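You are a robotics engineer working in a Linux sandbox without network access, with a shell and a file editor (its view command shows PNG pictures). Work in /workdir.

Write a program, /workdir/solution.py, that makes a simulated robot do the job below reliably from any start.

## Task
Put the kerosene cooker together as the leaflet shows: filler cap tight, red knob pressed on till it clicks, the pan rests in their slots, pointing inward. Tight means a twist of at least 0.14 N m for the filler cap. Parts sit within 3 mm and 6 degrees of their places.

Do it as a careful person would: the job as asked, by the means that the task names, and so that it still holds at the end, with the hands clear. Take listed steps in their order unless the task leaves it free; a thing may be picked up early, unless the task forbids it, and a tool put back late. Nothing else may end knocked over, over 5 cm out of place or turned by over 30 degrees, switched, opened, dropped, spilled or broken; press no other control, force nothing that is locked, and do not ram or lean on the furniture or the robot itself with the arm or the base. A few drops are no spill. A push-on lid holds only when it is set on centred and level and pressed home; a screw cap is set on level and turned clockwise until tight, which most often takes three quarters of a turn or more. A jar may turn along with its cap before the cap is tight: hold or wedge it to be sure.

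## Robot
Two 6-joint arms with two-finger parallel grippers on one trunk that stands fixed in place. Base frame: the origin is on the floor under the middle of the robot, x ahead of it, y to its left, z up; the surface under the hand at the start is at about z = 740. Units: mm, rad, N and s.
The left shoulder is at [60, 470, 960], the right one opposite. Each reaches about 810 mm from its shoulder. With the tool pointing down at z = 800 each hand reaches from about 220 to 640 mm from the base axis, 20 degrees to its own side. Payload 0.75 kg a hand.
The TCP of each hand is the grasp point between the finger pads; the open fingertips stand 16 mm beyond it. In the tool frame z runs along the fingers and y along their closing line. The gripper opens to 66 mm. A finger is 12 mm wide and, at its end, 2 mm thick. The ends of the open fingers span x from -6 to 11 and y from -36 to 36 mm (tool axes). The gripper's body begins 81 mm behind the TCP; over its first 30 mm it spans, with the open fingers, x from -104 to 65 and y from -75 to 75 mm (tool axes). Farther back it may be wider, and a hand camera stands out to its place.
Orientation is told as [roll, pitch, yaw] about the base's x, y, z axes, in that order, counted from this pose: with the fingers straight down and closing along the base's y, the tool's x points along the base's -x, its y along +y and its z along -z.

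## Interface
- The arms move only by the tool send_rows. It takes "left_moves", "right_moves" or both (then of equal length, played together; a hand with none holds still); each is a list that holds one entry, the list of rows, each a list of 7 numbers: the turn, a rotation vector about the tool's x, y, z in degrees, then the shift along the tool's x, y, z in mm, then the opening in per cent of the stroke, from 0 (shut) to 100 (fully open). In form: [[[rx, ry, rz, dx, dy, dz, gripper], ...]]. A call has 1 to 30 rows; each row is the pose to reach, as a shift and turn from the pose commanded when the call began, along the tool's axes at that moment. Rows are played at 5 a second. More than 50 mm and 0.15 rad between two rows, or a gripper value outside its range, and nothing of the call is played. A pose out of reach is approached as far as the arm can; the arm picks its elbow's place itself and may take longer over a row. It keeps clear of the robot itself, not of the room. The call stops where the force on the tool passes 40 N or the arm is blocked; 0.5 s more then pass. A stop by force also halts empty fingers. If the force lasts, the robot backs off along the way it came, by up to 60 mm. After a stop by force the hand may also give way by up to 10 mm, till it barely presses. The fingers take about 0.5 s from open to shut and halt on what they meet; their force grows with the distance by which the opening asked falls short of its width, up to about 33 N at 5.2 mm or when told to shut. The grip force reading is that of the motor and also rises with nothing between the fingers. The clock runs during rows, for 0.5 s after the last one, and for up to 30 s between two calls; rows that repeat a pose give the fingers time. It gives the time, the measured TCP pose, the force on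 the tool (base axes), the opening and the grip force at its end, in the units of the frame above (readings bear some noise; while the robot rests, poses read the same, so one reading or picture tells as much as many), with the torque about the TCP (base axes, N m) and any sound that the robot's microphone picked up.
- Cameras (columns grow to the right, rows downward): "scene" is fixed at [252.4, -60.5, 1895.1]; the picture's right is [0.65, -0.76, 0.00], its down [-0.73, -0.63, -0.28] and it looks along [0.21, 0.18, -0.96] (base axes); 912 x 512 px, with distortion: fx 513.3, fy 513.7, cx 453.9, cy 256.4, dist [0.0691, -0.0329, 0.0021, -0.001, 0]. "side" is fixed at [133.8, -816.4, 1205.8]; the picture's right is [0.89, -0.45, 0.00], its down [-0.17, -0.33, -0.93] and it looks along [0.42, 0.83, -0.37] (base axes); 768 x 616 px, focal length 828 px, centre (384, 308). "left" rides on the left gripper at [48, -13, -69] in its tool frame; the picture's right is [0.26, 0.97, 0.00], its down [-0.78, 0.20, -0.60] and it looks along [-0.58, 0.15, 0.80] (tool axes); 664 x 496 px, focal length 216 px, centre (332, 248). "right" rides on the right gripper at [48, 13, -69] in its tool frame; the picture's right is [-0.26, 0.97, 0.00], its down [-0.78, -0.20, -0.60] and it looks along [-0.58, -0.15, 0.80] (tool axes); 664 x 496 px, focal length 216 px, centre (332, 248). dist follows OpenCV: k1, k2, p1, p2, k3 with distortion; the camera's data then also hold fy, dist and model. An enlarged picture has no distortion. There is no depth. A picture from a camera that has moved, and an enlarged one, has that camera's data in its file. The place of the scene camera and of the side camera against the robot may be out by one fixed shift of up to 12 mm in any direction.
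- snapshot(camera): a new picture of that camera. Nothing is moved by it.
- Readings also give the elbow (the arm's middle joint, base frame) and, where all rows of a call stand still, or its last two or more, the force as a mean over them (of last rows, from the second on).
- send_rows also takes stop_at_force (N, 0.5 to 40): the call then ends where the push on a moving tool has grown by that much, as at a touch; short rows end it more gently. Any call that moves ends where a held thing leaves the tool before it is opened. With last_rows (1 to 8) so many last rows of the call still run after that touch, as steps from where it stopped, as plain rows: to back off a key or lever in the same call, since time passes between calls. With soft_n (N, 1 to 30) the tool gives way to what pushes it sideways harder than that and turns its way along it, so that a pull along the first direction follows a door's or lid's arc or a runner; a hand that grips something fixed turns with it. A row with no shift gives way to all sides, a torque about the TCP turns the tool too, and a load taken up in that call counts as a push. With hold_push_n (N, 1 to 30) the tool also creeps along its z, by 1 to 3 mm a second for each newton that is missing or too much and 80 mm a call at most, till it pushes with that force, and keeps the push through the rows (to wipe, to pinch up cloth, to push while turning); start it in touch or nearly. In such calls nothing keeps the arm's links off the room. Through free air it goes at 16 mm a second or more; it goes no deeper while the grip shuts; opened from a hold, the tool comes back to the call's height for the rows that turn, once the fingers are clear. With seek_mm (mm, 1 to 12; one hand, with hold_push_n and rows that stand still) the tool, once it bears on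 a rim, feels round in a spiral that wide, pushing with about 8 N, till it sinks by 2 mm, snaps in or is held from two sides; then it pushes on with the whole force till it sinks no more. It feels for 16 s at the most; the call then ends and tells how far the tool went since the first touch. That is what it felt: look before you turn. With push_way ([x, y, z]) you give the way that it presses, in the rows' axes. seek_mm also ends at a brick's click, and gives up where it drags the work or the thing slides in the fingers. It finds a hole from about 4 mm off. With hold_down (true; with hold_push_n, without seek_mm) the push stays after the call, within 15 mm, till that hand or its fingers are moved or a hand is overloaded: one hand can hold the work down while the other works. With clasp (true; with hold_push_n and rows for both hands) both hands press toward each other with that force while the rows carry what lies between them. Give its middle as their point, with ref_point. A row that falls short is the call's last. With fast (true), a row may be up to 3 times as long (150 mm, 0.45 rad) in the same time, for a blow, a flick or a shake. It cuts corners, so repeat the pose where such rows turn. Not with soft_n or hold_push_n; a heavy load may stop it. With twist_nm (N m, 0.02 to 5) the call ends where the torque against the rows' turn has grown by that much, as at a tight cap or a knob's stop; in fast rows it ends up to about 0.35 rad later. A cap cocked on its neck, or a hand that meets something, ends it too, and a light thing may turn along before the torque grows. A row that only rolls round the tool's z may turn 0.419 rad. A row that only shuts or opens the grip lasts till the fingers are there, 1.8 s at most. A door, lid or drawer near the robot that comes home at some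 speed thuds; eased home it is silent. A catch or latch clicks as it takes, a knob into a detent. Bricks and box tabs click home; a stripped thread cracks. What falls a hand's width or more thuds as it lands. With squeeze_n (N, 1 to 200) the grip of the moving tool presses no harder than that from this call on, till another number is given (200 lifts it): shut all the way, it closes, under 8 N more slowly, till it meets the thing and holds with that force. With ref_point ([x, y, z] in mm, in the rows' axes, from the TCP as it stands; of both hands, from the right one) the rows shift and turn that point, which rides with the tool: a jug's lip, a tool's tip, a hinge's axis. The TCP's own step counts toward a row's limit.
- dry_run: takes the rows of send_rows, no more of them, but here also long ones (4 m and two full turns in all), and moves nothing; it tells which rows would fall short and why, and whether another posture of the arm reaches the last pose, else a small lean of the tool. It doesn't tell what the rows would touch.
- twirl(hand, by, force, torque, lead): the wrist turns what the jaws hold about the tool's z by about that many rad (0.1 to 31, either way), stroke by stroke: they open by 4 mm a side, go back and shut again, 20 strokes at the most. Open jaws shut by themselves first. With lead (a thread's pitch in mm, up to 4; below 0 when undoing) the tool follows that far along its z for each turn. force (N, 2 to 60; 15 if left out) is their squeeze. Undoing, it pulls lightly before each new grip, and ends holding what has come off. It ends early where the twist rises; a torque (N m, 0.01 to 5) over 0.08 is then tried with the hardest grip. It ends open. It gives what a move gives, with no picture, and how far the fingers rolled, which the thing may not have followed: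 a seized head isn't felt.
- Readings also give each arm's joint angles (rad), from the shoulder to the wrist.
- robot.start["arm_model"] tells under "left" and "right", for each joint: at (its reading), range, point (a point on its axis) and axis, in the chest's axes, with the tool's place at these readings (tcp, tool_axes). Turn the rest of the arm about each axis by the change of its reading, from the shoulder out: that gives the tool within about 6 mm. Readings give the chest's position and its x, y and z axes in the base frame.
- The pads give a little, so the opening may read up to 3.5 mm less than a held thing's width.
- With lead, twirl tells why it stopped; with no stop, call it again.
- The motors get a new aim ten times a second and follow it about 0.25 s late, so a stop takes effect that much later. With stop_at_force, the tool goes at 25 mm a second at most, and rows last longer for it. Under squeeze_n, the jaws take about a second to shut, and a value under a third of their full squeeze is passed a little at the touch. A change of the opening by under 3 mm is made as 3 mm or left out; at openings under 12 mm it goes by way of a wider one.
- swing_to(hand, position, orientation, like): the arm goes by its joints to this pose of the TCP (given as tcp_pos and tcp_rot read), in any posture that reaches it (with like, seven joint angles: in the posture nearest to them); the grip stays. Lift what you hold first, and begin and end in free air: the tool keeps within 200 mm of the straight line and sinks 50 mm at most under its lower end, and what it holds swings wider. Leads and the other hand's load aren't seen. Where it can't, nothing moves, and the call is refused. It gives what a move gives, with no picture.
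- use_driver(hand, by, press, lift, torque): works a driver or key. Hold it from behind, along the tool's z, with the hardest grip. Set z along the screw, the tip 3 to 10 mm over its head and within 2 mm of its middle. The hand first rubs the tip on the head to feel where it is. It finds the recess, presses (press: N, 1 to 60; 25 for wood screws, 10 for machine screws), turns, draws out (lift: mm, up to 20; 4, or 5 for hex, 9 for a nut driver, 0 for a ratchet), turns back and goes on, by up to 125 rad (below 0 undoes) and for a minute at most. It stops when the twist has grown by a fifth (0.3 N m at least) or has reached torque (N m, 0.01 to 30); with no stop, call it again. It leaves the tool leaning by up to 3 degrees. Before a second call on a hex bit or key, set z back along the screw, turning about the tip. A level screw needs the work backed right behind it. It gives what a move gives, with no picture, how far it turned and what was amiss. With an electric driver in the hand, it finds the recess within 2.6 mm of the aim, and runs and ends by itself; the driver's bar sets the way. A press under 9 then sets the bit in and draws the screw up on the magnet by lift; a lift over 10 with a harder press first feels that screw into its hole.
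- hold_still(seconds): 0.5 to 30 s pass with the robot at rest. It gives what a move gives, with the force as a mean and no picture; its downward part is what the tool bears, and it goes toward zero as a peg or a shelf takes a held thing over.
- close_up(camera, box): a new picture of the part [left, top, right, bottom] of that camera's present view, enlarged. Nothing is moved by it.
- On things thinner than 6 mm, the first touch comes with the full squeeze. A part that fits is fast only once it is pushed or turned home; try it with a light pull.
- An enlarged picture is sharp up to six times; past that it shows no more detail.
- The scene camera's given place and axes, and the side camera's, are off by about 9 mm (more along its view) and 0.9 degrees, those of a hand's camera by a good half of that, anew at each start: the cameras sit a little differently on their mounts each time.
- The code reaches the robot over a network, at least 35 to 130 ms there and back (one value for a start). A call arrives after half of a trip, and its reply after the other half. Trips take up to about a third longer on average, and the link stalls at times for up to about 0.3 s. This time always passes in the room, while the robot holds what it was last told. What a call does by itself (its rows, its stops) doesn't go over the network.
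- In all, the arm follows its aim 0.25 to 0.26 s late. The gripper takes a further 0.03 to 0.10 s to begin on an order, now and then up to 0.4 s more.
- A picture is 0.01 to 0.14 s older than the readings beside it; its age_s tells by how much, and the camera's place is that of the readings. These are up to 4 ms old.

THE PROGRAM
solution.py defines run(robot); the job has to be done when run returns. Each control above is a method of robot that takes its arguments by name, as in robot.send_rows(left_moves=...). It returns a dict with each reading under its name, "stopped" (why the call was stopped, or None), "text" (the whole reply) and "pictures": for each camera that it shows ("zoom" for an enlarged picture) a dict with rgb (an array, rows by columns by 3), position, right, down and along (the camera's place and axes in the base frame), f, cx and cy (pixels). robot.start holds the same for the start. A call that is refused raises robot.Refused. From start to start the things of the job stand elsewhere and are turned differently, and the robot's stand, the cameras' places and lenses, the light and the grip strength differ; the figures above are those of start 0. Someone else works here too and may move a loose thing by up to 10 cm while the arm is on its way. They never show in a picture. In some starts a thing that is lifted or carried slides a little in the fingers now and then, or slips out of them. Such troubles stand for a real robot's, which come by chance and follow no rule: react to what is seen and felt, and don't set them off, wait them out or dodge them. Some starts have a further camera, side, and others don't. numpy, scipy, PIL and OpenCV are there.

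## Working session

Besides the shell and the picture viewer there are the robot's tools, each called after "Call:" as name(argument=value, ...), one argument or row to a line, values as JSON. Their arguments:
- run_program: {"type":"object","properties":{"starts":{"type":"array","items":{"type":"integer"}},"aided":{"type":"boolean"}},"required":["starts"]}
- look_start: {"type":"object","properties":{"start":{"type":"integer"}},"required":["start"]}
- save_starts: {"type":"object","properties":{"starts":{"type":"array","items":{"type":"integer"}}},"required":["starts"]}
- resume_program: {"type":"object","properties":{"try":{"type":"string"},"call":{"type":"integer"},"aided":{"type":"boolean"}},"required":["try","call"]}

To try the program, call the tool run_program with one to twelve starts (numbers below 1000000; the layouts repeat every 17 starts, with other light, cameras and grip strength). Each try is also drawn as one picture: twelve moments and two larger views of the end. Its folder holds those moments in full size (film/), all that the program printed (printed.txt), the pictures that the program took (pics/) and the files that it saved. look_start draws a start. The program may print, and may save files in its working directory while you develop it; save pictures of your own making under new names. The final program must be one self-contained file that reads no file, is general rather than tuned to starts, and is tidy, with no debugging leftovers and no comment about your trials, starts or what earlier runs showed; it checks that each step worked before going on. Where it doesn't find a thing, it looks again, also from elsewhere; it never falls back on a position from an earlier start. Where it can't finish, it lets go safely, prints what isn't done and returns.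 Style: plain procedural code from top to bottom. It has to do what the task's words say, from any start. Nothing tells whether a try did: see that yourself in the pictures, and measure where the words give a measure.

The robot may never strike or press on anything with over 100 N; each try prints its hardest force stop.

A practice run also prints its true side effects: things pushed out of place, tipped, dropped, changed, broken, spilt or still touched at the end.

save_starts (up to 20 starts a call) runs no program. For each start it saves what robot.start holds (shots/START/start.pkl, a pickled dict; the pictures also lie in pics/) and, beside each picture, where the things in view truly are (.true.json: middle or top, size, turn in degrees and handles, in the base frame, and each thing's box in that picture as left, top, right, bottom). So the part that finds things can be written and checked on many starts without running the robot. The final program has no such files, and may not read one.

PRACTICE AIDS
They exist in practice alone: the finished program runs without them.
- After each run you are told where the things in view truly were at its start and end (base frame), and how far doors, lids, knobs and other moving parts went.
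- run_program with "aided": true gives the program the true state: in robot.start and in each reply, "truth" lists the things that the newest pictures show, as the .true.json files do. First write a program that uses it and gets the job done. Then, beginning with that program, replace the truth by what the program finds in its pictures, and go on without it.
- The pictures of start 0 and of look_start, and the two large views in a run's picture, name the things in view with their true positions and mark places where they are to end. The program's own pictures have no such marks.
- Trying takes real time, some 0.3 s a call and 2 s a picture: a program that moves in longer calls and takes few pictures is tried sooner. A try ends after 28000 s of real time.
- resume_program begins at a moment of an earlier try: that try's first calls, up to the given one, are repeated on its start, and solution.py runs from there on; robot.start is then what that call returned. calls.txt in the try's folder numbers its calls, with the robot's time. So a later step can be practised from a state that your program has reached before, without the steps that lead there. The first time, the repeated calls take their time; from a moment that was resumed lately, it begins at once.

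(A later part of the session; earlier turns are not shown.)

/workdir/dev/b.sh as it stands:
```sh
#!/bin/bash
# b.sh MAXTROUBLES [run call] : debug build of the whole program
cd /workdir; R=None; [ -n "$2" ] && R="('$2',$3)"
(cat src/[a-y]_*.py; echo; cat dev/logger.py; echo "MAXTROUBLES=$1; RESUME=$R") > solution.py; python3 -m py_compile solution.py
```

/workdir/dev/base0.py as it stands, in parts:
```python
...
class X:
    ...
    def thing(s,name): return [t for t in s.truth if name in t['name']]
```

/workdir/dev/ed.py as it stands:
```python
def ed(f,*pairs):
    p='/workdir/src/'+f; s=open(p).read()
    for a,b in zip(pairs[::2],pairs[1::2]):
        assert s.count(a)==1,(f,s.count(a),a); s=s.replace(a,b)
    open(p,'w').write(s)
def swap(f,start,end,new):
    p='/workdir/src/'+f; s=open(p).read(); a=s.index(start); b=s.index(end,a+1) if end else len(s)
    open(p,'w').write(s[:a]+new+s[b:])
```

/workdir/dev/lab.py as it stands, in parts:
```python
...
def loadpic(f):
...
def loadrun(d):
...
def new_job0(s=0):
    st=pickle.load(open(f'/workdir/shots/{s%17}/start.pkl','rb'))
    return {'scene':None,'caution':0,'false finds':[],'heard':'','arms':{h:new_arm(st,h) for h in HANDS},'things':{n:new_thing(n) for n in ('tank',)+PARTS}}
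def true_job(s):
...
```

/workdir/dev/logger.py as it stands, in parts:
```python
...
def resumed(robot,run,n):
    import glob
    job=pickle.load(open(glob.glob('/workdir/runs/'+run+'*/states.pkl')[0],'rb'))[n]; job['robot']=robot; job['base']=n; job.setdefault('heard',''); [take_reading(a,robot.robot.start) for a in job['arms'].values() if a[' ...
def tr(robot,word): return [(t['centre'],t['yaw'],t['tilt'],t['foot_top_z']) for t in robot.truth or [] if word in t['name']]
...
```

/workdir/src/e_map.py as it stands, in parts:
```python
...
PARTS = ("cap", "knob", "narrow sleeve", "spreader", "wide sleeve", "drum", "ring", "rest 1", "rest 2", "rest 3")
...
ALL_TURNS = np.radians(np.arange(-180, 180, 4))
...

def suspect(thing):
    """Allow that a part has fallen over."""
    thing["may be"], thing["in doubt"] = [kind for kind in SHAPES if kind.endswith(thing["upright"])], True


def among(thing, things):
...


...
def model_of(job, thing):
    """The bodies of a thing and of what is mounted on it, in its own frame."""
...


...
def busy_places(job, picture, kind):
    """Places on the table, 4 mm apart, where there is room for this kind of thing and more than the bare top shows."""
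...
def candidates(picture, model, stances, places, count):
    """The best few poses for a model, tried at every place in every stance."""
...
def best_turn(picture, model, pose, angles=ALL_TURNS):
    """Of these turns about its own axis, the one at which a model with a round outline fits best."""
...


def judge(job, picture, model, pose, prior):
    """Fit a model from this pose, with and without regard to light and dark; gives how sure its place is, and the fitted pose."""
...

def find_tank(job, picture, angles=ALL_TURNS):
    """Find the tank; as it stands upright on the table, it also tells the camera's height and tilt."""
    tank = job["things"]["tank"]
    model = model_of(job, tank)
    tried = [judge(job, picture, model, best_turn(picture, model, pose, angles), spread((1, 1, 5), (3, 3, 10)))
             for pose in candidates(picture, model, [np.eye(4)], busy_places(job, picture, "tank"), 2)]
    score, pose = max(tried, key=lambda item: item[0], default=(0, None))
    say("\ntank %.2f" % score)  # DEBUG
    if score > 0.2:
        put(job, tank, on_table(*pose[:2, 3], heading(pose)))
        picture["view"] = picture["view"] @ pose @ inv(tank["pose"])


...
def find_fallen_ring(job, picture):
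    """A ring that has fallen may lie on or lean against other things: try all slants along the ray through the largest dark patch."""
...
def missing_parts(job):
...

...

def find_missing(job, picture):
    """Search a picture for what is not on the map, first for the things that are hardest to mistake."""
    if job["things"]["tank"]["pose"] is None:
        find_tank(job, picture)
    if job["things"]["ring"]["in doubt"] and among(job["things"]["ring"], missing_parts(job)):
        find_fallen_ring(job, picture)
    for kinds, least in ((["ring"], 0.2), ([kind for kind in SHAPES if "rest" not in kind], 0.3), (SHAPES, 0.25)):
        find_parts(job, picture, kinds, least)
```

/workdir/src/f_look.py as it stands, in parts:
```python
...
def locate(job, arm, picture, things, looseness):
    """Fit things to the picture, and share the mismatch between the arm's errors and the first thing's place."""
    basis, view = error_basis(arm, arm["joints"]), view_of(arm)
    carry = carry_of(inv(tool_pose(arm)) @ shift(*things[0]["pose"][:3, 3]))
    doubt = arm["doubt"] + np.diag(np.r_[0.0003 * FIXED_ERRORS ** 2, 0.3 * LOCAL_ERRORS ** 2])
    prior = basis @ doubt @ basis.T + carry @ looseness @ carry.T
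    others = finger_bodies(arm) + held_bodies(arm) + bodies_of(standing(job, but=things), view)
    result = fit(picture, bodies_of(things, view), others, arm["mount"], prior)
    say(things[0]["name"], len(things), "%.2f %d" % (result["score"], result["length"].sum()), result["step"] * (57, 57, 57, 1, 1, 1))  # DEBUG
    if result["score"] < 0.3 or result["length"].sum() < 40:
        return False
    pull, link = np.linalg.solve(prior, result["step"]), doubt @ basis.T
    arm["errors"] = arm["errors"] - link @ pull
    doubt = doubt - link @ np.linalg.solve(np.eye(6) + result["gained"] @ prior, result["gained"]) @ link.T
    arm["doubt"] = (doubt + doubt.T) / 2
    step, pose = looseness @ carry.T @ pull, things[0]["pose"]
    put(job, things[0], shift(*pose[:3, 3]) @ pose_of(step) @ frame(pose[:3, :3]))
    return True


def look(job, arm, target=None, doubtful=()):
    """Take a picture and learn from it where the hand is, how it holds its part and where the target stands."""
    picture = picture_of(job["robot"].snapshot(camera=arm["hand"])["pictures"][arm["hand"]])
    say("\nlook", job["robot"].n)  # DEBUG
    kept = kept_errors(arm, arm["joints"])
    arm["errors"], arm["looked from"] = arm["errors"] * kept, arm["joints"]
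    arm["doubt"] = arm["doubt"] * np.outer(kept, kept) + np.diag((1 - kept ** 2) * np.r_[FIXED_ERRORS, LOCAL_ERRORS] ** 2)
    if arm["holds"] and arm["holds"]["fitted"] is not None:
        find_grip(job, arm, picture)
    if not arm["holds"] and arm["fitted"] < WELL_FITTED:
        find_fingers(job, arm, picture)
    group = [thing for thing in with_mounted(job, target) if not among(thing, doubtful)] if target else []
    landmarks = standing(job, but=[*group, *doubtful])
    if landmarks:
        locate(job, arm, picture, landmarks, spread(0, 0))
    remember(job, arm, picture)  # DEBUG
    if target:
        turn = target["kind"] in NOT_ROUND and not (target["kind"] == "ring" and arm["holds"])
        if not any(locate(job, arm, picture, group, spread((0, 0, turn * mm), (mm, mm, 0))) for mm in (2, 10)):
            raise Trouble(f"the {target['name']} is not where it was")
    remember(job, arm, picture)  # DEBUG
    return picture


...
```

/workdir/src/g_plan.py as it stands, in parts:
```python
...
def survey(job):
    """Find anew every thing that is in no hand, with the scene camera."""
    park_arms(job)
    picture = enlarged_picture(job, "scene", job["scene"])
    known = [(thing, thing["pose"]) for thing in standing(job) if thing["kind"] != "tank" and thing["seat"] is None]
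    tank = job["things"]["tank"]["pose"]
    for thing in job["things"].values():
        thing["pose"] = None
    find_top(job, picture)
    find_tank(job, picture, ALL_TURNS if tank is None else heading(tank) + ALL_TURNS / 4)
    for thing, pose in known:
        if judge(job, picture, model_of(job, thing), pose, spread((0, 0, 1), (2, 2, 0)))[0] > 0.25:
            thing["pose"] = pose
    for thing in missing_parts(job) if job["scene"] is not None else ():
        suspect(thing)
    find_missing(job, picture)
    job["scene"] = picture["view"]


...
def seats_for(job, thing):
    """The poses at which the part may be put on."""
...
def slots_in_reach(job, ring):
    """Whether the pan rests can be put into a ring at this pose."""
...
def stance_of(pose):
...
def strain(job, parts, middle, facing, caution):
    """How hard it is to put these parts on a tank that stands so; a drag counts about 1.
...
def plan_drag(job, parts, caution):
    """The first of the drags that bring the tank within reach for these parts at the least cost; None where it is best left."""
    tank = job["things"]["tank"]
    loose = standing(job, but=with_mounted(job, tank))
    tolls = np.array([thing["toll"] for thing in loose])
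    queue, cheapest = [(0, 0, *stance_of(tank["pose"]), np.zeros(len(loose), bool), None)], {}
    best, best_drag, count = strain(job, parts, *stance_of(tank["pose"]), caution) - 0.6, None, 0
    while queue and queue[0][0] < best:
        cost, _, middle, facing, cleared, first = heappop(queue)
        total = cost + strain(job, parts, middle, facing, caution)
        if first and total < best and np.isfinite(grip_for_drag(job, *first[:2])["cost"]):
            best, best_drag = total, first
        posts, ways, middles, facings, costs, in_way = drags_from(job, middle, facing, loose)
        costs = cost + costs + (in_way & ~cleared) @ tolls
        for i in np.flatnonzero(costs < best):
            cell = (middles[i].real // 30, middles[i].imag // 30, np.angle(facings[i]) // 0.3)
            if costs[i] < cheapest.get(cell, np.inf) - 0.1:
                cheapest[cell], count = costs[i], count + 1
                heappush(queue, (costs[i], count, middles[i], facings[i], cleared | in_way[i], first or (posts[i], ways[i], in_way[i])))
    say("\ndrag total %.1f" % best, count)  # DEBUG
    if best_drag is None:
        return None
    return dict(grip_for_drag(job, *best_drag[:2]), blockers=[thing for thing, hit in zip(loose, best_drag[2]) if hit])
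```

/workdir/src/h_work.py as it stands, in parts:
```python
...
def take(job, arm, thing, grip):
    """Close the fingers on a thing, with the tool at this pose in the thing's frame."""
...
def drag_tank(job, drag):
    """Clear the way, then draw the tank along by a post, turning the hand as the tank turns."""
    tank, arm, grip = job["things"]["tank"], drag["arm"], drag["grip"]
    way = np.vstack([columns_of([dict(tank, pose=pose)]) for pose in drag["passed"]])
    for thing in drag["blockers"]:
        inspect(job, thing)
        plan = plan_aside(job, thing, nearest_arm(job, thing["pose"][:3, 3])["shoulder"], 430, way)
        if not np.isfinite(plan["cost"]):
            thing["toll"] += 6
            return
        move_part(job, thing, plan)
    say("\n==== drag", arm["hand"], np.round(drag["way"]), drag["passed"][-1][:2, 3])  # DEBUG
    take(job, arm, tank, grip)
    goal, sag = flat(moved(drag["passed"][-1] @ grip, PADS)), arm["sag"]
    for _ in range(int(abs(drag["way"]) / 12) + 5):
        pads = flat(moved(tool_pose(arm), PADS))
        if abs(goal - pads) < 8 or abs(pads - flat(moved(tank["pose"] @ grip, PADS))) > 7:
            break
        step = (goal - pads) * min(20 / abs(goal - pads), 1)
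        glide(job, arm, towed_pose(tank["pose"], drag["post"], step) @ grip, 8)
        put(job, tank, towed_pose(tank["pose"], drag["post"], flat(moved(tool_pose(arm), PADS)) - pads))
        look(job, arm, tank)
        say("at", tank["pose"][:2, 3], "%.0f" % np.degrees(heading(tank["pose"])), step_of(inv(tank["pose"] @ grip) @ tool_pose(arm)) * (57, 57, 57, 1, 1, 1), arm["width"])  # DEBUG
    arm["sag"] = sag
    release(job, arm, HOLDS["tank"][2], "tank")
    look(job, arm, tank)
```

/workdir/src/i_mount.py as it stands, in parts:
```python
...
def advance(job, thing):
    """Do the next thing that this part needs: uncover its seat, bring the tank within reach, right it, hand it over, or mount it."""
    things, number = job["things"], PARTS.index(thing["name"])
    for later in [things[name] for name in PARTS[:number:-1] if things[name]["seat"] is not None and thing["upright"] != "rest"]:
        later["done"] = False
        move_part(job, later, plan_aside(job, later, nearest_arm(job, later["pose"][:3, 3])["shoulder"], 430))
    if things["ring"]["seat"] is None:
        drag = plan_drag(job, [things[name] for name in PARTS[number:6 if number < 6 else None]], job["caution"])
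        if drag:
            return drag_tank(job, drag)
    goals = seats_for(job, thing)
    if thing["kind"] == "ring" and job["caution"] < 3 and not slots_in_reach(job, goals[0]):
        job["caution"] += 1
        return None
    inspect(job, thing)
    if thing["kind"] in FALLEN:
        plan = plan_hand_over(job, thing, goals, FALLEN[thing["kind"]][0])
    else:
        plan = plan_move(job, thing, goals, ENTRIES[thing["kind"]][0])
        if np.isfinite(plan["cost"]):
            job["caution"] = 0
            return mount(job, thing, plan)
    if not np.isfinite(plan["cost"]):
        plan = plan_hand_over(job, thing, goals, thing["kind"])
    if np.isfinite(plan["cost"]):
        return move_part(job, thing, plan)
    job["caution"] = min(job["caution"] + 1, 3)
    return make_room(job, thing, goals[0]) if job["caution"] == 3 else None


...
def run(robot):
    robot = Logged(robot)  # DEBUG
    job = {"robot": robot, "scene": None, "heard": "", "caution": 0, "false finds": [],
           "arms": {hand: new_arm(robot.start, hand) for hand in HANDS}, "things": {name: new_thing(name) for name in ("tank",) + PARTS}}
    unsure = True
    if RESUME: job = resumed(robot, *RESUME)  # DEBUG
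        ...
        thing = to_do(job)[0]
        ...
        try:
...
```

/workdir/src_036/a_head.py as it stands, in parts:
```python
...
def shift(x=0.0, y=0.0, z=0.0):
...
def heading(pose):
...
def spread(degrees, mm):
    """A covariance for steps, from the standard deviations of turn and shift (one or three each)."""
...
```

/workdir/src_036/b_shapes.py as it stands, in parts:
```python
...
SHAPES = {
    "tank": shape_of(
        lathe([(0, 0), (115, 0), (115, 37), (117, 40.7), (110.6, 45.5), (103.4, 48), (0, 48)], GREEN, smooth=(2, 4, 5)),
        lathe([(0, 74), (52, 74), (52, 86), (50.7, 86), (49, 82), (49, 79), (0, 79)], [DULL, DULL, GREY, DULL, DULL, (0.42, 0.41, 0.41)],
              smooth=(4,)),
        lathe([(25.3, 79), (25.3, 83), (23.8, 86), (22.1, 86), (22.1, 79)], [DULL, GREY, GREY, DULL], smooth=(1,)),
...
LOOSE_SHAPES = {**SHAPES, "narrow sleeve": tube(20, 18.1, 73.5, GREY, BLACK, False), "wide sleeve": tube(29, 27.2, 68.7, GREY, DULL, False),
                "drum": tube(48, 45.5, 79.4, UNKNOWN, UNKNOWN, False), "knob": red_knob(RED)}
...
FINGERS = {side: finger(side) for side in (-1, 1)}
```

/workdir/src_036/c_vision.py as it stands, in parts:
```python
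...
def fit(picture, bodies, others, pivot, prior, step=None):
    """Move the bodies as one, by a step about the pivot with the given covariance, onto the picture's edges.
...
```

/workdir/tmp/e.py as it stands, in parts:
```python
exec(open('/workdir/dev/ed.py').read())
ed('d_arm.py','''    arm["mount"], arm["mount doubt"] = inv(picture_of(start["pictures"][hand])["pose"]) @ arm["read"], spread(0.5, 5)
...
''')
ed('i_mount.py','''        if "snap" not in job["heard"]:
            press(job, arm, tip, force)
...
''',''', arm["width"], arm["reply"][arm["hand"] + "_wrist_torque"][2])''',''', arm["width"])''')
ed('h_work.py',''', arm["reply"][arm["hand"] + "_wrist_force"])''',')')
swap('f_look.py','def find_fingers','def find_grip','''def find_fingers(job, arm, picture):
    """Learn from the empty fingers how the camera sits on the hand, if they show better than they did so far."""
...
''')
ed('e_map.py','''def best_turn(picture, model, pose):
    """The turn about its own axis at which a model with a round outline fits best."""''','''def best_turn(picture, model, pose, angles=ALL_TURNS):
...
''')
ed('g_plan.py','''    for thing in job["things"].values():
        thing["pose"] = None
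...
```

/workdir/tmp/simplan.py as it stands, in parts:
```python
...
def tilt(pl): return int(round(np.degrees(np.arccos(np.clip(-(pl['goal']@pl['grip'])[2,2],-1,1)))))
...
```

View /workdir/tmp/m.png

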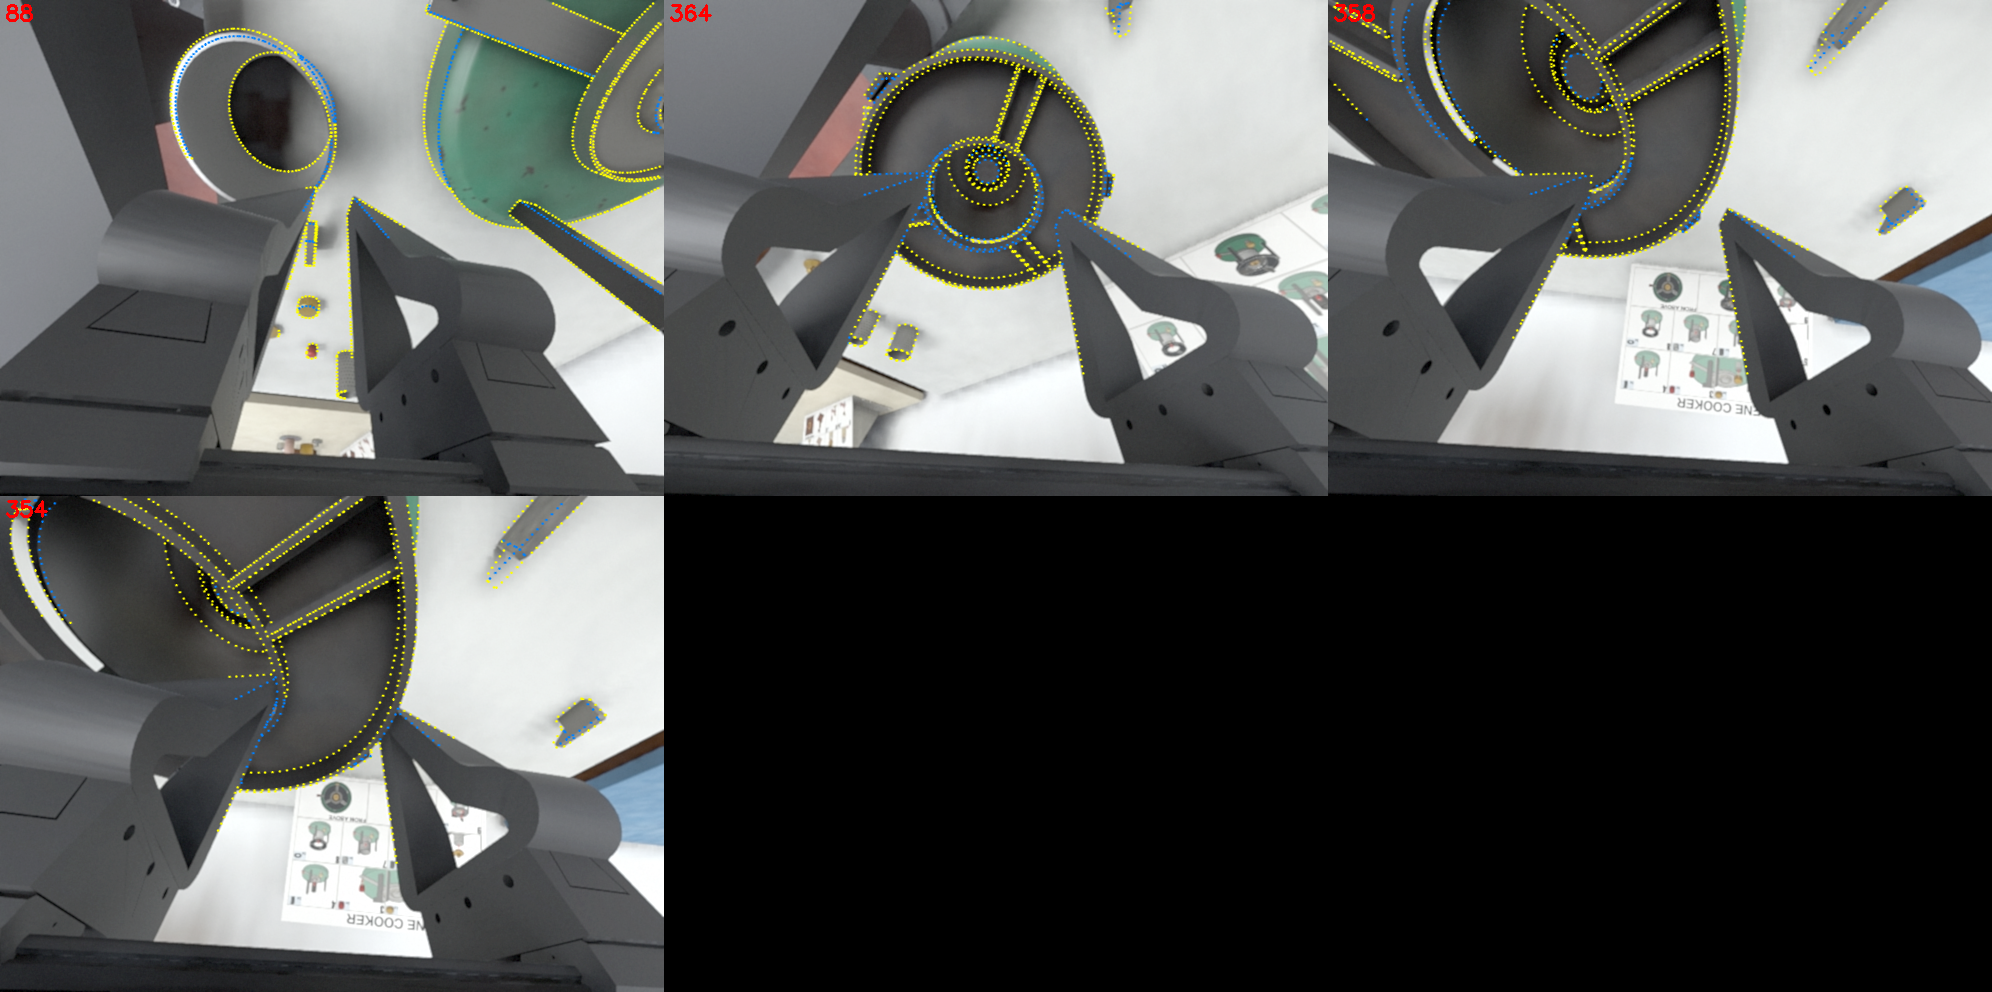

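```bash
cd /workdir; cat > tmp/sc.py <<'EOF'
import glob,re,sys,collections
low=[]; H=collections.Counter()
for d in sorted(sum([glob.glob('/workdir/runs/%s_start*'%r) for r in sys.argv[1:]],[])):
    try: L=open(d+'/said.txt').read().split('\n')
    except: continue
    for i,l in enumerate(L):
        if not l.startswith('look'): continue
        f=re.findall(r'\| ([a-z ]+?(?: \d)?) (\d+) (\d\.\d\d) (\d+) \[([^\]]*)\]',l)
        if len(f)<2: continue
        s=float(f[1][2]); H[(f[1][0].rstrip(' 123'),min(int(s*10),5))]+=1
        if s<0.36: low.append((d[14:],l.split()[1],[(x[0],x[1],x[2],x[3]) for x in f],L[i+1][:40]))
for x in low: print(*x)
for k in sorted({k for k,_ in H}): print(k,[H[k,i] for i in range(6)])
EOF
python3 tmp/sc.py 031 036 037 038 | cut -c1-200
```

```text
031_start14 299 [('tank', '10', '0.61', '432'), ('spreader', '1', '0.01', '380'), ('spreader', '1', '0.98', '385')] look 303 | fingers [0.7 0.8] [ 0. -0.  0
031_start14 303 [('tank', '10', '0.56', '217'), ('spreader', '1', '0.05', '431'), ('spreader', '1', '0.93', '405')] look 305 | fingers [0.8 0.8] [ 0.  -0.  
031_start14 688 [('tank', '7', '0.44', '193'), ('ring', '3', '0.14', '1653'), ('ring', '3', '0.50', '1206')] look 697 | grip 0.56 [ 0.4 -0.3 -0.1  0.
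031_start14 953 [('tank', '7', '0.57', '419'), ('ring', '3', '0.34', '1037')] above 29.3 [([391.0, 48.0, 921.0], 7.0, 
031_start16 415 [('narrow sleeve', '8', '0.00', '0'), ('tank', '2', '0.20', '1133'), ('tank', '2', '0.30', '876')] TROUBLE 415 the tank is not where it was
031_start2 560 [('rest 1', '3', '0.00', '0'), ('tank', '7', '0.28', '1068'), ('tank', '7', '0.40', '915')] look 564 | grip 0.73 [ 0.  -0.   0.   0.
031_start3 351 [('tank', '10', '0.45', '2199'), ('wide sleeve', '1', '0.34', '1055')] look 354 | grip 0.58 [ 0.2  0.4 -0.1  0.
036_start34 674 [('tank', '10', '0.00', '0'), ('ring', '1', '0.07', '4767'), ('ring', '1', '0.84', '3797')] look 677 | tank 10 0.00 0 [0. 0. 0. 0. 0
036_start34 677 [('tank', '10', '0.00', '0'), ('ring', '1', '0.23', '4594'), ('ring', '1', '0.84', '4412')] look 679 | tank 10 0.53 20 [ 0.1 -0.   0
036_start37 34 [('cap', '10', '0.77', '1175'), ('tank', '1', '0.14', '2396'), ('tank', '1', '0.15', '2371')] TROUBLE 34 the tank is not where it was 
036_start39 730 [('tank', '10', '0.31', '699'), ('ring', '1', '0.26', '3354'), ('ring', '1', '0.29', '3544')] TROUBLE 730 the ring is not where it was
036_start39 769 [('tank', '10', '0.49', '546'), ('ring', '1', '0.26', '3310'), ('ring', '1', '0.28', '3471')] TROUBLE 769 the ring is not where it was
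036_start39 808 [('tank', '10', '0.47', '594'), ('ring', '1', '0.27', '3261'), ('ring', '1', '0.29', '3440')] TROUBLE 808 the ring is not where it was
036_start39 847 [('tank', '10', '0.53', '693'), ('ring', '1', '0.22', '3315'), ('ring', '1', '0.26', '3445')] TROUBLE 847 the ring is not where it was
036_start46 732 [('tank', '8', '0.34', '1788'), ('ring', '2', '0.32', '1799')] look 734 | grip 0.73 [ 0.1  0.1 -0.   0.
036_start46 734 [('tank', '8', '0.33', '1785'), ('ring', '2', '0.33', '1836')] look 748 | grip 0.71 [ 0.1  0.1 -0.   0.
036_start46 748 [('tank', '8', '0.37', '1817'), ('ring', '2', '0.31', '1752')] above 14.1 [([412.0, 89.0, 940.0], 47.0,
036_start48 43 [('cap', '10', '0.85', '2717'), ('tank', '1', '0.12', '2567'), ('tank', '1', '0.17', '2320')] TROUBLE 43 the tank is not where it was 
037_start55 277 [('cap', '8', '0.35', '71'), ('tank', '2', '0.27', '1166'), ('tank', '2', '0.29', '1183')] TROUBLE 277 the tank is not where it was
037_start58 184 [('tank', '10', '0.80', '434'), ('ring', '1', '0.11', '4083'), ('ring', '1', '0.81', '4984')] look 188 | tank 10 0.65 412 [-0.1  0.1 -
037_start58 188 [('tank', '10', '0.65', '412'), ('ring', '1', '0.11', '3824'), ('ring', '1', '0.78', '5041')] look 190 | tank 10 0.87 165 [-0.1  0.   
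037_start61 72 [('cap', '9', '0.78', '690'), ('tank', '1', '0.11', '1976'), ('tank', '1', '0.16', '1846')] TROUBLE 72 the tank is not where it was 
037_start62 233 [('cap', '8', '0.57', '1030'), ('tank', '1', '0.31', '2274')] SEATED drum 1.5 [ 0.4 -0.3  0.   0.3 -0.
037_start62 236 [('cap', '8', '0.63', '916'), ('tank', '2', '0.28', '1157'), ('tank', '2', '0.27', '1151')] TROUBLE 236 the tank is not where it was
037_start63 230 [('cap', '8', '0.88', '93'), ('tank', '2', '0.34', '1438')] SEATED ring 1.0 [ 0.  -0.   0.5 -3.3 -0.
037_start66 280 [('cap', '8', '0.71', '504'), ('tank', '2', '0.32', '1097')] SEATED ring 1.5 [ 0.  -0.   0.2  1.  -1.
038_start58 190 [('tank', '10', '0.88', '676'), ('ring', '1', '0.11', '4069'), ('ring', '1', '0.91', '4568')] look 192 | tank 10 0.89 754 [-0.1 -0.   
038_start60 39 [('cap', '10', '0.60', '726'), ('tank', '1', '0.05', '2469'), ('tank', '1', '0.08', '2214')] TROUBLE 39 the tank is not where it was 
038_start60 88 [('tank', '10', '0.63', '2466'), ('drum', '1', '0.27', '828'), ('drum', '1', '0.27', '831')] TROUBLE 88 the drum is not where it was 
038_start60 364 [('cap', '8', '0.48', '445'), ('tank', '2', '0.27', '1194'), ('tank', '2', '0.21', '1186')] TROUBLE 364 the tank is not where it was
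038_start62 194 [('cap', '8', '0.76', '841'), ('tank', '2', '0.35', '1173')] SEATED ring 1.5 [-0.1  0.   1.2 -0.2  2.
038_start67 1110 [('cap', '9', '0.28', '2408'), ('tank', '1', '0.34', '2419')] above 7.6 [([432.0, 17.0, 865.0], -22.0,
038_start67 1136 [('cap', '9', '0.26', '2525'), ('tank', '1', '0.34', '1674')] look 1139 | grip 0.35 0.43 [ 1.5  1.2 -0
038_start67 1356 [('cap', '9', '0.23', '2377'), ('tank', '1', '0.35', '2164')] look 1360 | grip 0.43 0.36 [ 0.   1.9 -0
038_start67 1360 [('cap', '9', '0.29', '2343'), ('tank', '1', '0.31', '2372')] look 1390 | grip 0.42 0.39 [ 1.   3.2 -0
038_start67 1392 [('cap', '9', '0.30', '2561'), ('tank', '1', '0.35', '1912')] look 1396 | grip 0.42 0.36 [-0.   1.1 -0
cap [0, 0, 0, 1, 6, 125]
drum [0, 0, 1, 1, 5, 177]
knob [0, 0, 0, 0, 4, 83]
narrow sleeve [0, 0, 0, 1, 5, 81]
rest [0, 0, 0, 2, 11, 448]
ring [1, 4, 5, 7, 31, 541]
spreader [2, 0, 0, 0, 2, 79]
tank [1, 3, 5, 22, 219, 2761]
wide sleeve [0, 0, 0, 2, 17, 104]
```

```bash
cd /workdir; cat > tmp/pol.py <<'EOF'
exec(open('/workdir/dev/lab.py').read())
def test(run,n,kinds):
    d='/workdir/runs/'+run; log=loadrun(d); L=pickle.load(open(d+'/looks.pkl','rb'))[n]; p=loadpic(log[n-1]['file'])
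    tank=[T for a,T in L['things'] if a=='tank'][0]
    isin=lambda a,T: a in kinds and (a==kinds[0] or norm(T[:2,3]-tank[:2,3])<140 and T[2,3]>770)
    B=[(SHAPES[a],L['view']@T) for a,T in L['things'] if isin(a,T)]
    O=[(SHAPES[a],L['view']@T) for a,T in L['things'] if not isin(a,T)]+[(FINGERS[s],L['mount']@shift(0,s*L['width']/2)) for s in(-1,1)]
    if L['held']: O.append((LOOSE_SHAPES[L['held'][0]],L['mount']@L['held'][1]))
    out=[]
    for sh in (1,0):
        r=fit(dict(p,shading=sh),B,O,B[0][1],spread((.5,.5,2),(2.5,2.5,1.5))); out.append(('%.2f'%r['score'],(r['step']*(57,57,57,1,1,1)).round(1)))
    print(run,n,kinds[0],out)
T=['tank','cap','knob','drum','narrow sleeve','wide sleeve','spreader']
for a in [('038_start60',88,['drum']),('038_start60',364,T),('037_start55',277,T),('037_start62',236,T),('031_start16',415,T)]: test(*a)
print()
for a in [('036_start37',34,T),('036_start48',43,T),('037_start61',72,T),('038_start60',39,T),('036_start39',730,['ring']),('036_start39',808,['ring'])]: test(*a)
EOF
python3 tmp/pol.py
```

```text
038_start60 88 drum [('0.49', array([-1.1,  1.2, -0. ,  2. ,  0.6, -3.1])), ('0.77', array([ 0.1,  0.6,  0. ,  1.3,  0.3, -2. ]))]
038_start60 364 tank [('0.22', array([-0.1, -0.3,  0. , -3.9,  1. , -0.1])), ('0.65', array([-0.1, -0. ,  0.1,  0. , -0.7, -0.1]))]
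037_start55 277 tank [('0.45', array([ 0. ,  0.1,  0.2,  0.3, -0.1, -0.6])), ('0.80', array([ 0.1, -0. ,  0.3,  0.2, -0.3, -0.5]))]
037_start62 236 tank [('0.28', array([-0.1, -0. ,  1. , -0.1,  1.9,  1. ])), ('0.54', array([-0.1,  0.2, -0.3,  0.1, -0.2, -0.3]))]
031_start16 415 tank [('0.14', array([-0.2, -0. ,  5.2, -0.1,  5.8, -0.1])), ('0.40', array([-0.2, -0.2,  5.8, -4.9,  4.6, -0.2]))]

036_start37 34 tank [('0.14', array([-0.6, -0.3,  1.5, -2.2,  6.1,  1.3])), ('0.31', array([-0.5, -0.4,  2.7, -3.1,  4.5,  0.8]))]
036_start48 43 tank [('0.08', array([-0.5, -0.2,  0.3,  0.2,  6.3,  0.3])), ('0.25', array([-0.3, -0.2, -0. , -0. ,  3.7, -0.3]))]
037_start61 72 tank [('0.11', array([-0.1,  0.1, -1. ,  2.5,  0.6, -0. ])), ('0.27', array([-0. ,  0.2,  0.8,  2.5,  1. ,  0.1]))]
038_start60 39 tank [('0.08', array([-0.4, -0.1, -0.6,  0.2,  1.9, -0.5])), ('0.21', array([ 0.1,  0. , -1. , -0. , -1.6,  0.6]))]
036_start39 730 ring [('0.25', array([ 0. ,  0. , -2.7, -0.8, -1.4,  0.5])), ('0.47', array([ 0.1, -0.1, -2. ,  1.1,  1.3,  0.9]))]
036_start39 808 ring [('0.27', array([-0.1, -0.2, -3.2,  1.1,  1.2,  1.4])), ('0.45', array([-0.1,  0.1, -0.6, -0.6, -1.1,  1.9]))]
```

```bash
cd /workdir; python3 - <<'EOF'
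exec(open('/workdir/dev/ed.py').read())
ed('f_look.py','''    if result["score"] < 0.3 or result["length"].sum() < 40:''','''    if result["score"] < (0.3 if picture["shading"] else 0.5) or result["length"].sum() < 40:''',
'''        if not any(locate(job, arm, picture, group, spread((0, 0, turn * mm), (mm, mm, 0))) for mm in (2, 10)):''',
'''        if not any(locate(job, arm, dict(picture, shading=shading), group, spread((0, 0, turn * mm), (mm, mm, 0)))
                   for shading, mm in ((1, 2), (1, 10), (0, 3))):''')
EOF
cat tmp/simplan.py; cat > tmp/osc.py <<'EOF'
exec(open('/workdir/dev/lab.py').read())
S=pickle.load(open('/workdir/runs/038_start67/states.pkl','rb'))
for n,j in S.items():
    t=j['things']['tank']['pose']
    if t is not None: print(n,j['caution'],t[:2,3].round(),round(np.degrees(heading(t))),'left dist',round(norm(t[:2,3]-(60,470))),[(k[:6],x['pose'][:2,3].round().tolist(),x['toll']) for k,x in j['things'].items() if x['pose'] is not None and k in('ring','rest 1','rest 2','rest 3')])
EOF
python3 tmp/osc.py
```

```text
exec(open('/workdir/dev/lab.py').read())
import copy
EDGE={0:254,1:263,2:315,3:259,4:249,5:254,6:252,7:260,8:255,9:220,10:260,11:247,12:255,13:259,14:214,15:216,16:311}
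def tilt(pl): return int(round(np.degrees(np.arccos(np.clip(-(pl['goal']@pl['grip'])[2,2],-1,1)))))
out=[]
def inspect(job,thing): pass
def move_part(job,thing,plan):
    if not np.isfinite(plan['cost']): raise Trouble('no way '+thing['name'])
    thing['pose']=plan['goal']; out.append('mv %s %s%d'%(thing['name'],plan['arm']['hand'][0],tilt(plan)))
def drag_tank(job,drag):
    tank=job['things']['tank']
    way=np.vstack([columns_of([dict(tank,pose=pose)]) for pose in drag['passed']])
    for thing in drag['blockers']:
        plan=plan_aside(job,thing,nearest_arm(job,thing['pose'][:3,3])['shoulder'],430,way)
        if not np.isfinite(plan['cost']): thing['toll']+=6; out.append('toll '+thing['name']); return
        move_part(job,thing,plan)
    put(job,tank,drag['passed'][-1]); out.append('DRAG %s %d-> %s %d'%(drag['arm']['hand'][0],abs(drag['way']),tank['pose'][:2,3].round(),np.degrees(heading(tank['pose']))))
def mount(job,thing,plan):
    tank=job['things']['tank']
    thing['pose']=plan['goal']; thing['seat']=inv(tank['pose'])@plan['goal']; thing['done']=True
    out.append('%s %s%d %.1f'%(thing['name'][:4],plan['arm']['hand'][0],tilt(plan),plan['cost']))
def sim(s):
    job=true_job(s); job['caution']=0; edge=EDGE[s]; out.clear()
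    job['top']=ConvexHull([(edge,-640),(900,-640),(900,640),(edge,640)]).equations
    for n in range(40):
        thing=next((job['things'][name] for name in PARTS if not job['things'][name]['done']),None)
        if thing is None: break
        try: advance(job,thing)
        except Trouble as t: out.append('!!%s'%t)
    else: out.append('!!!!FAIL')
    return n
if __name__=='__main__':
    for s in map(int,sys.argv[1:]):
        t=time.time(); n=sim(s); print(s,'steps',n,'%.0fs'%(time.time()-t),' | '.join(out),flush=True)
44 0 [572. -28.] 7 left dist 714 [('ring', [549.0, 228.0], 3.0), ('rest 1', [547.0, 395.0], 1.2), ('rest 2', [401.0, 184.0], 1.2), ('rest 3', [381.0, 90.0], 1.2)]
100 0 [494. -89.] 7 left dist 708 [('ring', [549.0, 228.0], 3.0), ('rest 1', [547.0, 395.0], 1.2), ('rest 2', [401.0, 184.0], 1.2), ('rest 3', [381.0, 90.0], 1.2)]
149 0 [494. -88.] 7 left dist 707 [('ring', [549.0, 228.0], 3.0), ('rest 1', [547.0, 395.0], 1.2), ('rest 2', [401.0, 184.0], 1.2), ('rest 3', [381.0, 90.0], 1.2)]
204 0 [ 443. -117.] -12 left dist 701 [('ring', [549.0, 228.0], 3.0), ('rest 1', [547.0, 395.0], 1.2), ('rest 2', [401.0, 184.0], 1.2), ('rest 3', [381.0, 90.0], 1.2)]
225 0 [ 443. -117.] -12 left dist 701 [('ring', [549.0, 228.0], 3.0), ('rest 1', [547.0, 395.0], 1.2), ('rest 2', [401.0, 184.0], 1.2), ('rest 3', [380.0, 89.0], 1.2)]
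241 0 [ 443. -118.] -12 left dist 702 [('ring', [549.0, 228.0], 3.0), ('rest 1', [547.0, 395.0], 1.2), ('rest 2', [401.0, 184.0], 1.2), ('rest 3', [402.0, 63.0], 1.2)]
301 0 [465. -57.] -48 left dist 664 [('ring', [549.0, 228.0], 3.0), ('rest 1', [547.0, 395.0], 1.2), ('rest 2', [401.0, 184.0], 1.2), ('rest 3', [479.0, 488.0], 1.2)]
309 0 [465. -57.] -48 left dist 664 [('ring', [550.0, 229.0], 15.0), ('rest 1', [547.0, 395.0], 1.2), ('rest 2', [401.0, 184.0], 1.2), ('rest 3', [479.0, 488.0], 1.2)]
328 0 [456. -78.] -59 left dist 676 [('ring', [550.0, 229.0], 15.0), ('rest 1', [547.0, 395.0], 1.2), ('rest 2', [401.0, 184.0], 1.2), ('rest 3', [479.0, 488.0], 1.2)]
363 0 [431.  -5.] -107 left dist 603 [('ring', [550.0, 229.0], 15.0), ('rest 1', [547.0, 395.0], 1.2), ('rest 2', [401.0, 184.0], 1.2), ('rest 3', [479.0, 488.0], 1.2)]
383 0 [435.  15.] -119 left dist 589 [('ring', [550.0, 229.0], 15.0), ('rest 1', [547.0, 395.0], 1.2), ('rest 2', [401.0, 184.0], 1.2), ('rest 3', [479.0, 488.0], 1.2)]
428 0 [500. -21.] -82 left dist 660 [('ring', [550.0, 229.0], 15.0), ('rest 1', [547.0, 395.0], 1.2), ('rest 2', [401.0, 184.0], 1.2), ('rest 3', [479.0, 488.0], 1.2)]
446 0 [477. -51.] -80 left dist 668 [('ring', [550.0, 229.0], 15.0), ('rest 1', [547.0, 395.0], 1.2), ('rest 2', [401.0, 184.0], 1.2), ('rest 3', [479.0, 488.0], 1.2)]
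471 0 [433.  -1.] -81 left dist 601 [('ring', [550.0, 229.0], 15.0), ('rest 1', [547.0, 395.0], 1.2), ('rest 2', [401.0, 184.0], 1.2), ('rest 3', [479.0, 488.0], 1.2)]
499 0 [481. -17.] -51 left dist 644 [('ring', [550.0, 229.0], 15.0), ('rest 1', [547.0, 395.0], 1.2), ('rest 2', [401.0, 184.0], 1.2), ('rest 3', [479.0, 488.0], 1.2)]
559 0 [432.  14.] -69 left dist 589 [('ring', [550.0, 229.0], 15.0), ('rest 1', [547.0, 395.0], 1.2), ('rest 2', [360.0, 197.0], 1.2), ('rest 3', [479.0, 488.0], 1.2)]
583 0 [470.  10.] -47 left dist 617 [('ring', [550.0, 229.0], 15.0), ('rest 1', [547.0, 395.0], 1.2), ('rest 2', [360.0, 197.0], 1.2), ('rest 3', [479.0, 488.0], 1.2)]
608 0 [441.  24.] -54 left dist 587 [('ring', [550.0, 229.0], 15.0), ('rest 1', [547.0, 395.0], 1.2), ('rest 2', [360.0, 197.0], 1.2), ('rest 3', [479.0, 488.0], 1.2)]
639 0 [440. -10.] -44 left dist 612 [('ring', [550.0, 229.0], 15.0), ('rest 1', [547.0, 395.0], 1.2), ('rest 2', [360.0, 197.0], 1.2), ('rest 3', [479.0, 488.0], 1.2)]
658 0 [431. -38.] -52 left dist 629 [('ring', [550.0, 229.0], 15.0), ('rest 1', [547.0, 395.0], 1.2), ('rest 2', [360.0, 197.0], 1.2), ('rest 3', [479.0, 488.0], 1.2)]
686 0 [443. -51.] -40 left dist 647 [('ring', [550.0, 229.0], 15.0), ('rest 1', [547.0, 395.0], 1.2), ('rest 2', [360.0, 197.0], 1.2), ('rest 3', [479.0, 488.0], 1.2)]
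705 0 [439. -35.] -52 left dist 631 [('ring', [550.0, 229.0], 15.0), ('rest 1', [547.0, 395.0], 1.2), ('rest 2', [360.0, 197.0], 1.2), ('rest 3', [479.0, 488.0], 1.2)]
737 0 [451.   7.] -88 left dist 606 [('ring', [550.0, 229.0], 15.0), ('rest 1', [547.0, 395.0], 1.2), ('rest 2', [360.0, 197.0], 1.2), ('rest 3', [479.0, 488.0], 1.2)]
760 0 [432. -22.] -87 left dist 617 [('ring', [550.0, 229.0], 15.0), ('rest 1', [547.0, 395.0], 1.2), ('rest 2', [360.0, 197.0], 1.2), ('rest 3', [479.0, 488.0], 1.2)]
784 0 [424.   1.] -101 left dist 594 [('ring', [550.0, 229.0], 15.0), ('rest 1', [547.0, 395.0], 1.2), ('rest 2', [360.0, 197.0], 1.2), ('rest 3', [479.0, 488.0], 1.2)]
803 0 [428.  20.] -113 left dist 581 [('ring', [550.0, 229.0], 15.0), ('rest 1', [547.0, 395.0], 1.2), ('rest 2', [360.0, 197.0], 1.2), ('rest 3', [479.0, 488.0], 1.2)]
826 0 [445.  22.] -125 left dist 590 [('ring', [550.0, 229.0], 15.0), ('rest 1', [547.0, 395.0], 1.2), ('rest 2', [360.0, 197.0], 1.2), ('rest 3', [479.0, 488.0], 1.2)]
846 0 [463.  22.] -137 left dist 603 [('ring', [550.0, 229.0], 15.0), ('rest 1', [547.0, 395.0], 1.2), ('rest 2', [360.0, 197.0], 1.2), ('rest 3', [479.0, 488.0], 1.2)]
874 0 [441.  26.] -150 left dist 585 [('ring', [550.0, 229.0], 15.0), ('rest 1', [547.0, 395.0], 1.2), ('rest 2', [360.0, 197.0], 1.2), ('rest 3', [479.0, 488.0], 1.2)]
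899 0 [441.  26.] -150 left dist 585 [('ring', [549.0, 225.0], 15.0), ('rest 1', [547.0, 395.0], 1.2), ('rest 2', [360.0, 197.0], 1.2), ('rest 3', [479.0, 488.0], 1.2)]
916 0 [441.  26.] -150 left dist 586 [('ring', [499.0, 129.0], 15.0), ('rest 1', [547.0, 395.0], 1.2), ('rest 2', [360.0, 197.0], 1.2), ('rest 3', [479.0, 488.0], 1.2)]
967 0 [445.  24.] -151 left dist 589 [('ring', [499.0, 129.0], 15.0), ('rest 1', [547.0, 395.0], 1.2), ('rest 2', [360.0, 197.0], 1.2), ('rest 3', [479.0, 488.0], 1.2)]
998 0 [442.  26.] -150 left dist 585 [('ring', [499.0, 129.0], 15.0), ('rest 1', [547.0, 395.0], 1.2), ('rest 2', [360.0, 197.0], 1.2), ('rest 3', [479.0, 488.0], 1.2)]
1210 0 [447.  31.] -150 left dist 585 [('ring', [499.0, 129.0], 15.0), ('rest 1', [547.0, 395.0], 1.2), ('rest 2', [360.0, 197.0], 1.2), ('rest 3', [479.0, 488.0], 1.2)]
1245 0 [443.  28.] -150 left dist 585 [('ring', [499.0, 129.0], 15.0), ('rest 1', [547.0, 395.0], 1.2), ('rest 2', [360.0, 197.0], 1.2), ('rest 3', [479.0, 488.0], 1.2)]
```

```bash
cd /workdir; cat > tmp/osc.py <<'EOF'
exec(open('/workdir/dev/lab.py').read())
S=pickle.load(open('/workdir/runs/038_start67/states.pkl','rb'))
said=[]; say=lambda *a: said.append(a[0].strip())
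for n,j in S.items():
    if not 300<n<880: continue
    t=j['things']['tank']['pose']; parts=[j['things'][k] for k in PARTS[6:]]
    out=[]
    for done in (False,True):
        j['things']['knob']['done']=done; said.clear(); t0=time.time(); d=plan_drag(j,parts,0); out.append((said[0],None if d is None else d['passed'][-1][:2,3].round().tolist(),round(time.time()-t0)))
    print(n,t[:2,3].round(),round(np.degrees(heading(t))),'strain %.1f'%strain(j,parts,*stance_of(t),0),out,slots_in_reach(j,seats_for(j,parts[0])[0]),flush=True)
EOF
python3 tmp/osc.py
```

```text
301 [465. -57.] -48 strain 39.6 [('drag total 6.2', [439.0, 130.0], 1), ('drag total 6.2', [439.0, 130.0], 1)] True
309 [465. -57.] -48 strain 39.6 [('drag total 17.7', [451.0, -81.0], 6), ('drag total 9.4', [427.0, 9.0], 3)] True
328 [456. -78.] -59 strain 31.8 [('drag total 15.4', [458.0, 7.0], 6), ('drag total 9.0', [458.0, -16.0], 2)] True
363 [431.  -5.] -107 strain 30.0 [('drag total 15.8', [444.0, 20.0], 4), ('drag total 8.2', [430.0, 33.0], 1)] True
383 [435.  15.] -119 strain 18.8 [('drag total 16.9', [502.0, -9.0], 4), ('drag total 7.8', [401.0, 38.0], 0)] True
428 [500. -21.] -82 strain 80.9 [('drag total 15.5', [485.0, -58.0], 4), ('drag total 8.4', [432.0, -55.0], 1)] True
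446 [477. -51.] -80 strain 47.6 [('drag total 14.2', [432.0, 3.0], 4), ('drag total 8.6', [398.0, 40.0], 2)] False
471 [433.  -1.] -81 strain 28.5 [('drag total 17.1', [483.0, -16.0], 5), ('drag total 9.2', [408.0, 30.0], 2)] True
499 [481. -17.] -51 strain 62.3 [('drag total 16.7', [438.0, 27.0], 6), ('drag total 7.7', [400.0, 36.0], 2)] True
559 [432.  14.] -69 strain 18.2 [('drag total 13.0', [467.0, 14.0], 4), ('drag total 6.9', [398.0, 32.0], 1)] True
583 [470.  10.] -47 strain 45.2 [('drag total 14.2', [436.0, 28.0], 5), ('drag total 7.1', [411.0, 43.0], 1)] True
608 [441.  24.] -54 strain 17.2 [('drag total 15.7', [453.0, -13.0], 6), ('drag total 6.4', [410.0, 46.0], 1)] True
639 [440. -10.] -44 strain 34.0 [('drag total 13.9', [435.0, -44.0], 5), ('drag total 8.1', [411.0, 32.0], 2)] True
658 [431. -38.] -52 strain 24.1 [('drag total 14.3', [452.0, -56.0], 5), ('drag total 7.5', [397.0, 31.0], 1)] True
686 [443. -51.] -40 strain 29.2 [('drag total 14.5', [438.0, -29.0], 5), ('drag total 8.8', [432.0, -11.0], 1)] True
705 [439. -35.] -52 strain 27.5 [('drag total 15.2', [463.0, 10.0], 5), ('drag total 7.5', [405.0, 33.0], 1)] True
737 [451.   7.] -88 strain 33.1 [('drag total 14.3', [432.0, -28.0], 4), ('drag total 7.1', [400.0, 40.0], 0)] True
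760 [432. -22.] -87 strain 26.2 [('drag total 14.3', [435.0, 6.0], 5), ('drag total 7.2', [407.0, 41.0], 1)] True
784 [424.   1.] -101 strain 22.0 [('drag total 14.2', [434.0, 27.0], 5), ('drag total 6.4', [411.0, 39.0], 1)] True
803 [428.  20.] -113 strain 13.4 [('drag total 12.7', [448.0, 18.0], 3), ('drag total 7.5', [407.0, 39.0], 1)] True
826 [445.  22.] -125 strain 19.5 [('drag total 16.6', [464.0, 16.0], 6), ('drag total 7.4', [410.0, 43.0], 1)] True
846 [463.  22.] -137 strain 29.9 [('drag total 12.3', [438.0, 35.0], 2), ('drag total 5.9', [396.0, 58.0], 0)] True
874 [441.  26.] -150 strain 15.9 [('drag total 15.3', None, 3), ('drag total 6.8', [404.0, 34.0], 0)] True
```

```bash
cd /workdir; python3 - <<'EOF'
exec(open('/workdir/dev/ed.py').read())
ed('e_map.py','''def find_tank(job, picture, angles=ALL_TURNS):
    """Find the tank; as it stands upright on the table, it also tells the camera's height and tilt."""
    tank = job["things"]["tank"]
    model = model_of(job, tank)
    tried = [judge(job, picture, model, best_turn(picture, model, pose, angles), spread((1, 1, 5), (3, 3, 10)))
             for pose in candidates(picture, model, [np.eye(4)], busy_places(job, picture, "tank"), 2)]
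    score, pose = max(tried, key=lambda item: item[0], default=(0, None))
''','''def find_tank(job, picture, last_seen=None):
    """Find the tank; as it stands upright on the table, it also tells the camera's height and tilt."""
    tank = job["things"]["tank"]
    model, angles = model_of(job, tank), ALL_TURNS if last_seen is None else heading(last_seen) + ALL_TURNS / 4
    poses = [best_turn(picture, model, pose, angles) for pose in candidates(picture, model, [np.eye(4)], busy_places(job, picture, "tank"), 2)]
    tried = [judge(job, picture, model, pose, spread((1, 1, 5), (3, 3, 10))) for pose in poses + [last_seen] if pose is not None]
    score, pose = max(tried, key=lambda item: item[0], default=(0, None))
''','''def find_missing(job, picture):
    """Search a picture for what is not on the map, first for the things that are hardest to mistake."""
    if job["things"]["tank"]["pose"] is None:
        find_tank(job, picture)
    if job["things"]["ring"]["in doubt"] and among(job["things"]["ring"], missing_parts(job)):
        find_fallen_ring(job, picture)
''','''def find_missing(job, picture, tank_last_seen=None):
    """Search a picture for what is not on the map, first for the things that are hardest to mistake."""
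    if job["things"]["tank"]["pose"] is None:
        find_tank(job, picture, tank_last_seen)
''')
ed('g_plan.py','''    find_tank(job, picture, ALL_TURNS if tank is None else heading(tank) + ALL_TURNS / 4)
''','''    find_tank(job, picture, tank)
''','''        suspect(thing)
    find_missing(job, picture)
''','''        suspect(thing)
        if thing["kind"] == "ring":
            find_fallen_ring(job, picture)
    find_missing(job, picture, tank)
''','''    best, best_drag, count = strain(job, parts, *stance_of(tank["pose"]), caution) - 0.6, None, 0
''','''    best, best_drag, count = strain(job, parts, *stance_of(tank["pose"]), caution) - 0.6 - 0.15 * job["drags"] ** 2, None, 0
''','''    """The first of the drags that bring the tank within reach for these parts at the least cost; None where it is best left."""''',
'''    """The first of the drags that bring the tank within reach for these parts at the least cost; None where it is best left.

    The more drags there have been in a row, the more one has to gain.
    """''')
ed('h_work.py','''    take(job, arm, tank, grip)
''','''    take(job, arm, tank, grip)
    job["drags"] += 1
''')
ed('i_mount.py','''            job["caution"] = 0
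            return mount''','''            job["caution"] = job["drags"] = 0
            return mount''','''"caution": 0, "false finds"''','''"caution": 0, "drags": 0, "false finds"''')
EOF
sed -i "s/'caution':0,/'caution':0,'drags':0,/" dev/lab.py; sed -i "s/job.setdefault('heard','');/job.setdefault('heard',''); job.setdefault('drags',0);/" dev/logger.py
python3 tmp/ring7.py 038_start70:332 037_start62:120; python3 tmp/tr.py 038_start70 tank,ring 340
```

```text
038_start70:332 41s ['tank 0.16', 'fallen ring 0.47 [447. 109. 909.] 8', 'fallen ring 0.47 [447. 109. 909.] 8', 'tank 0.51'] truth tilt 8 ('lean 8', array([ 0.7, -0.5, -1.7]), 'yaw -0')
037_start62:120 39s ['tank 0.21', 'fallen ring 0.64 [405.  79. 906.] 7', 'fallen ring 0.64 [405.  79. 906.] 7'] truth tilt 8 ('lean 7', array([ 0.1,  0.8, -1.9]), 'yaw -0')
340 [(340, 'tank', [407, 91, 829], 139.0, 0), (340, 'ring', [458, 99, 920], 131.0, 8)]
```

```bash
cd /workdir; dev/b.sh 7
```

```text
(no output)
```

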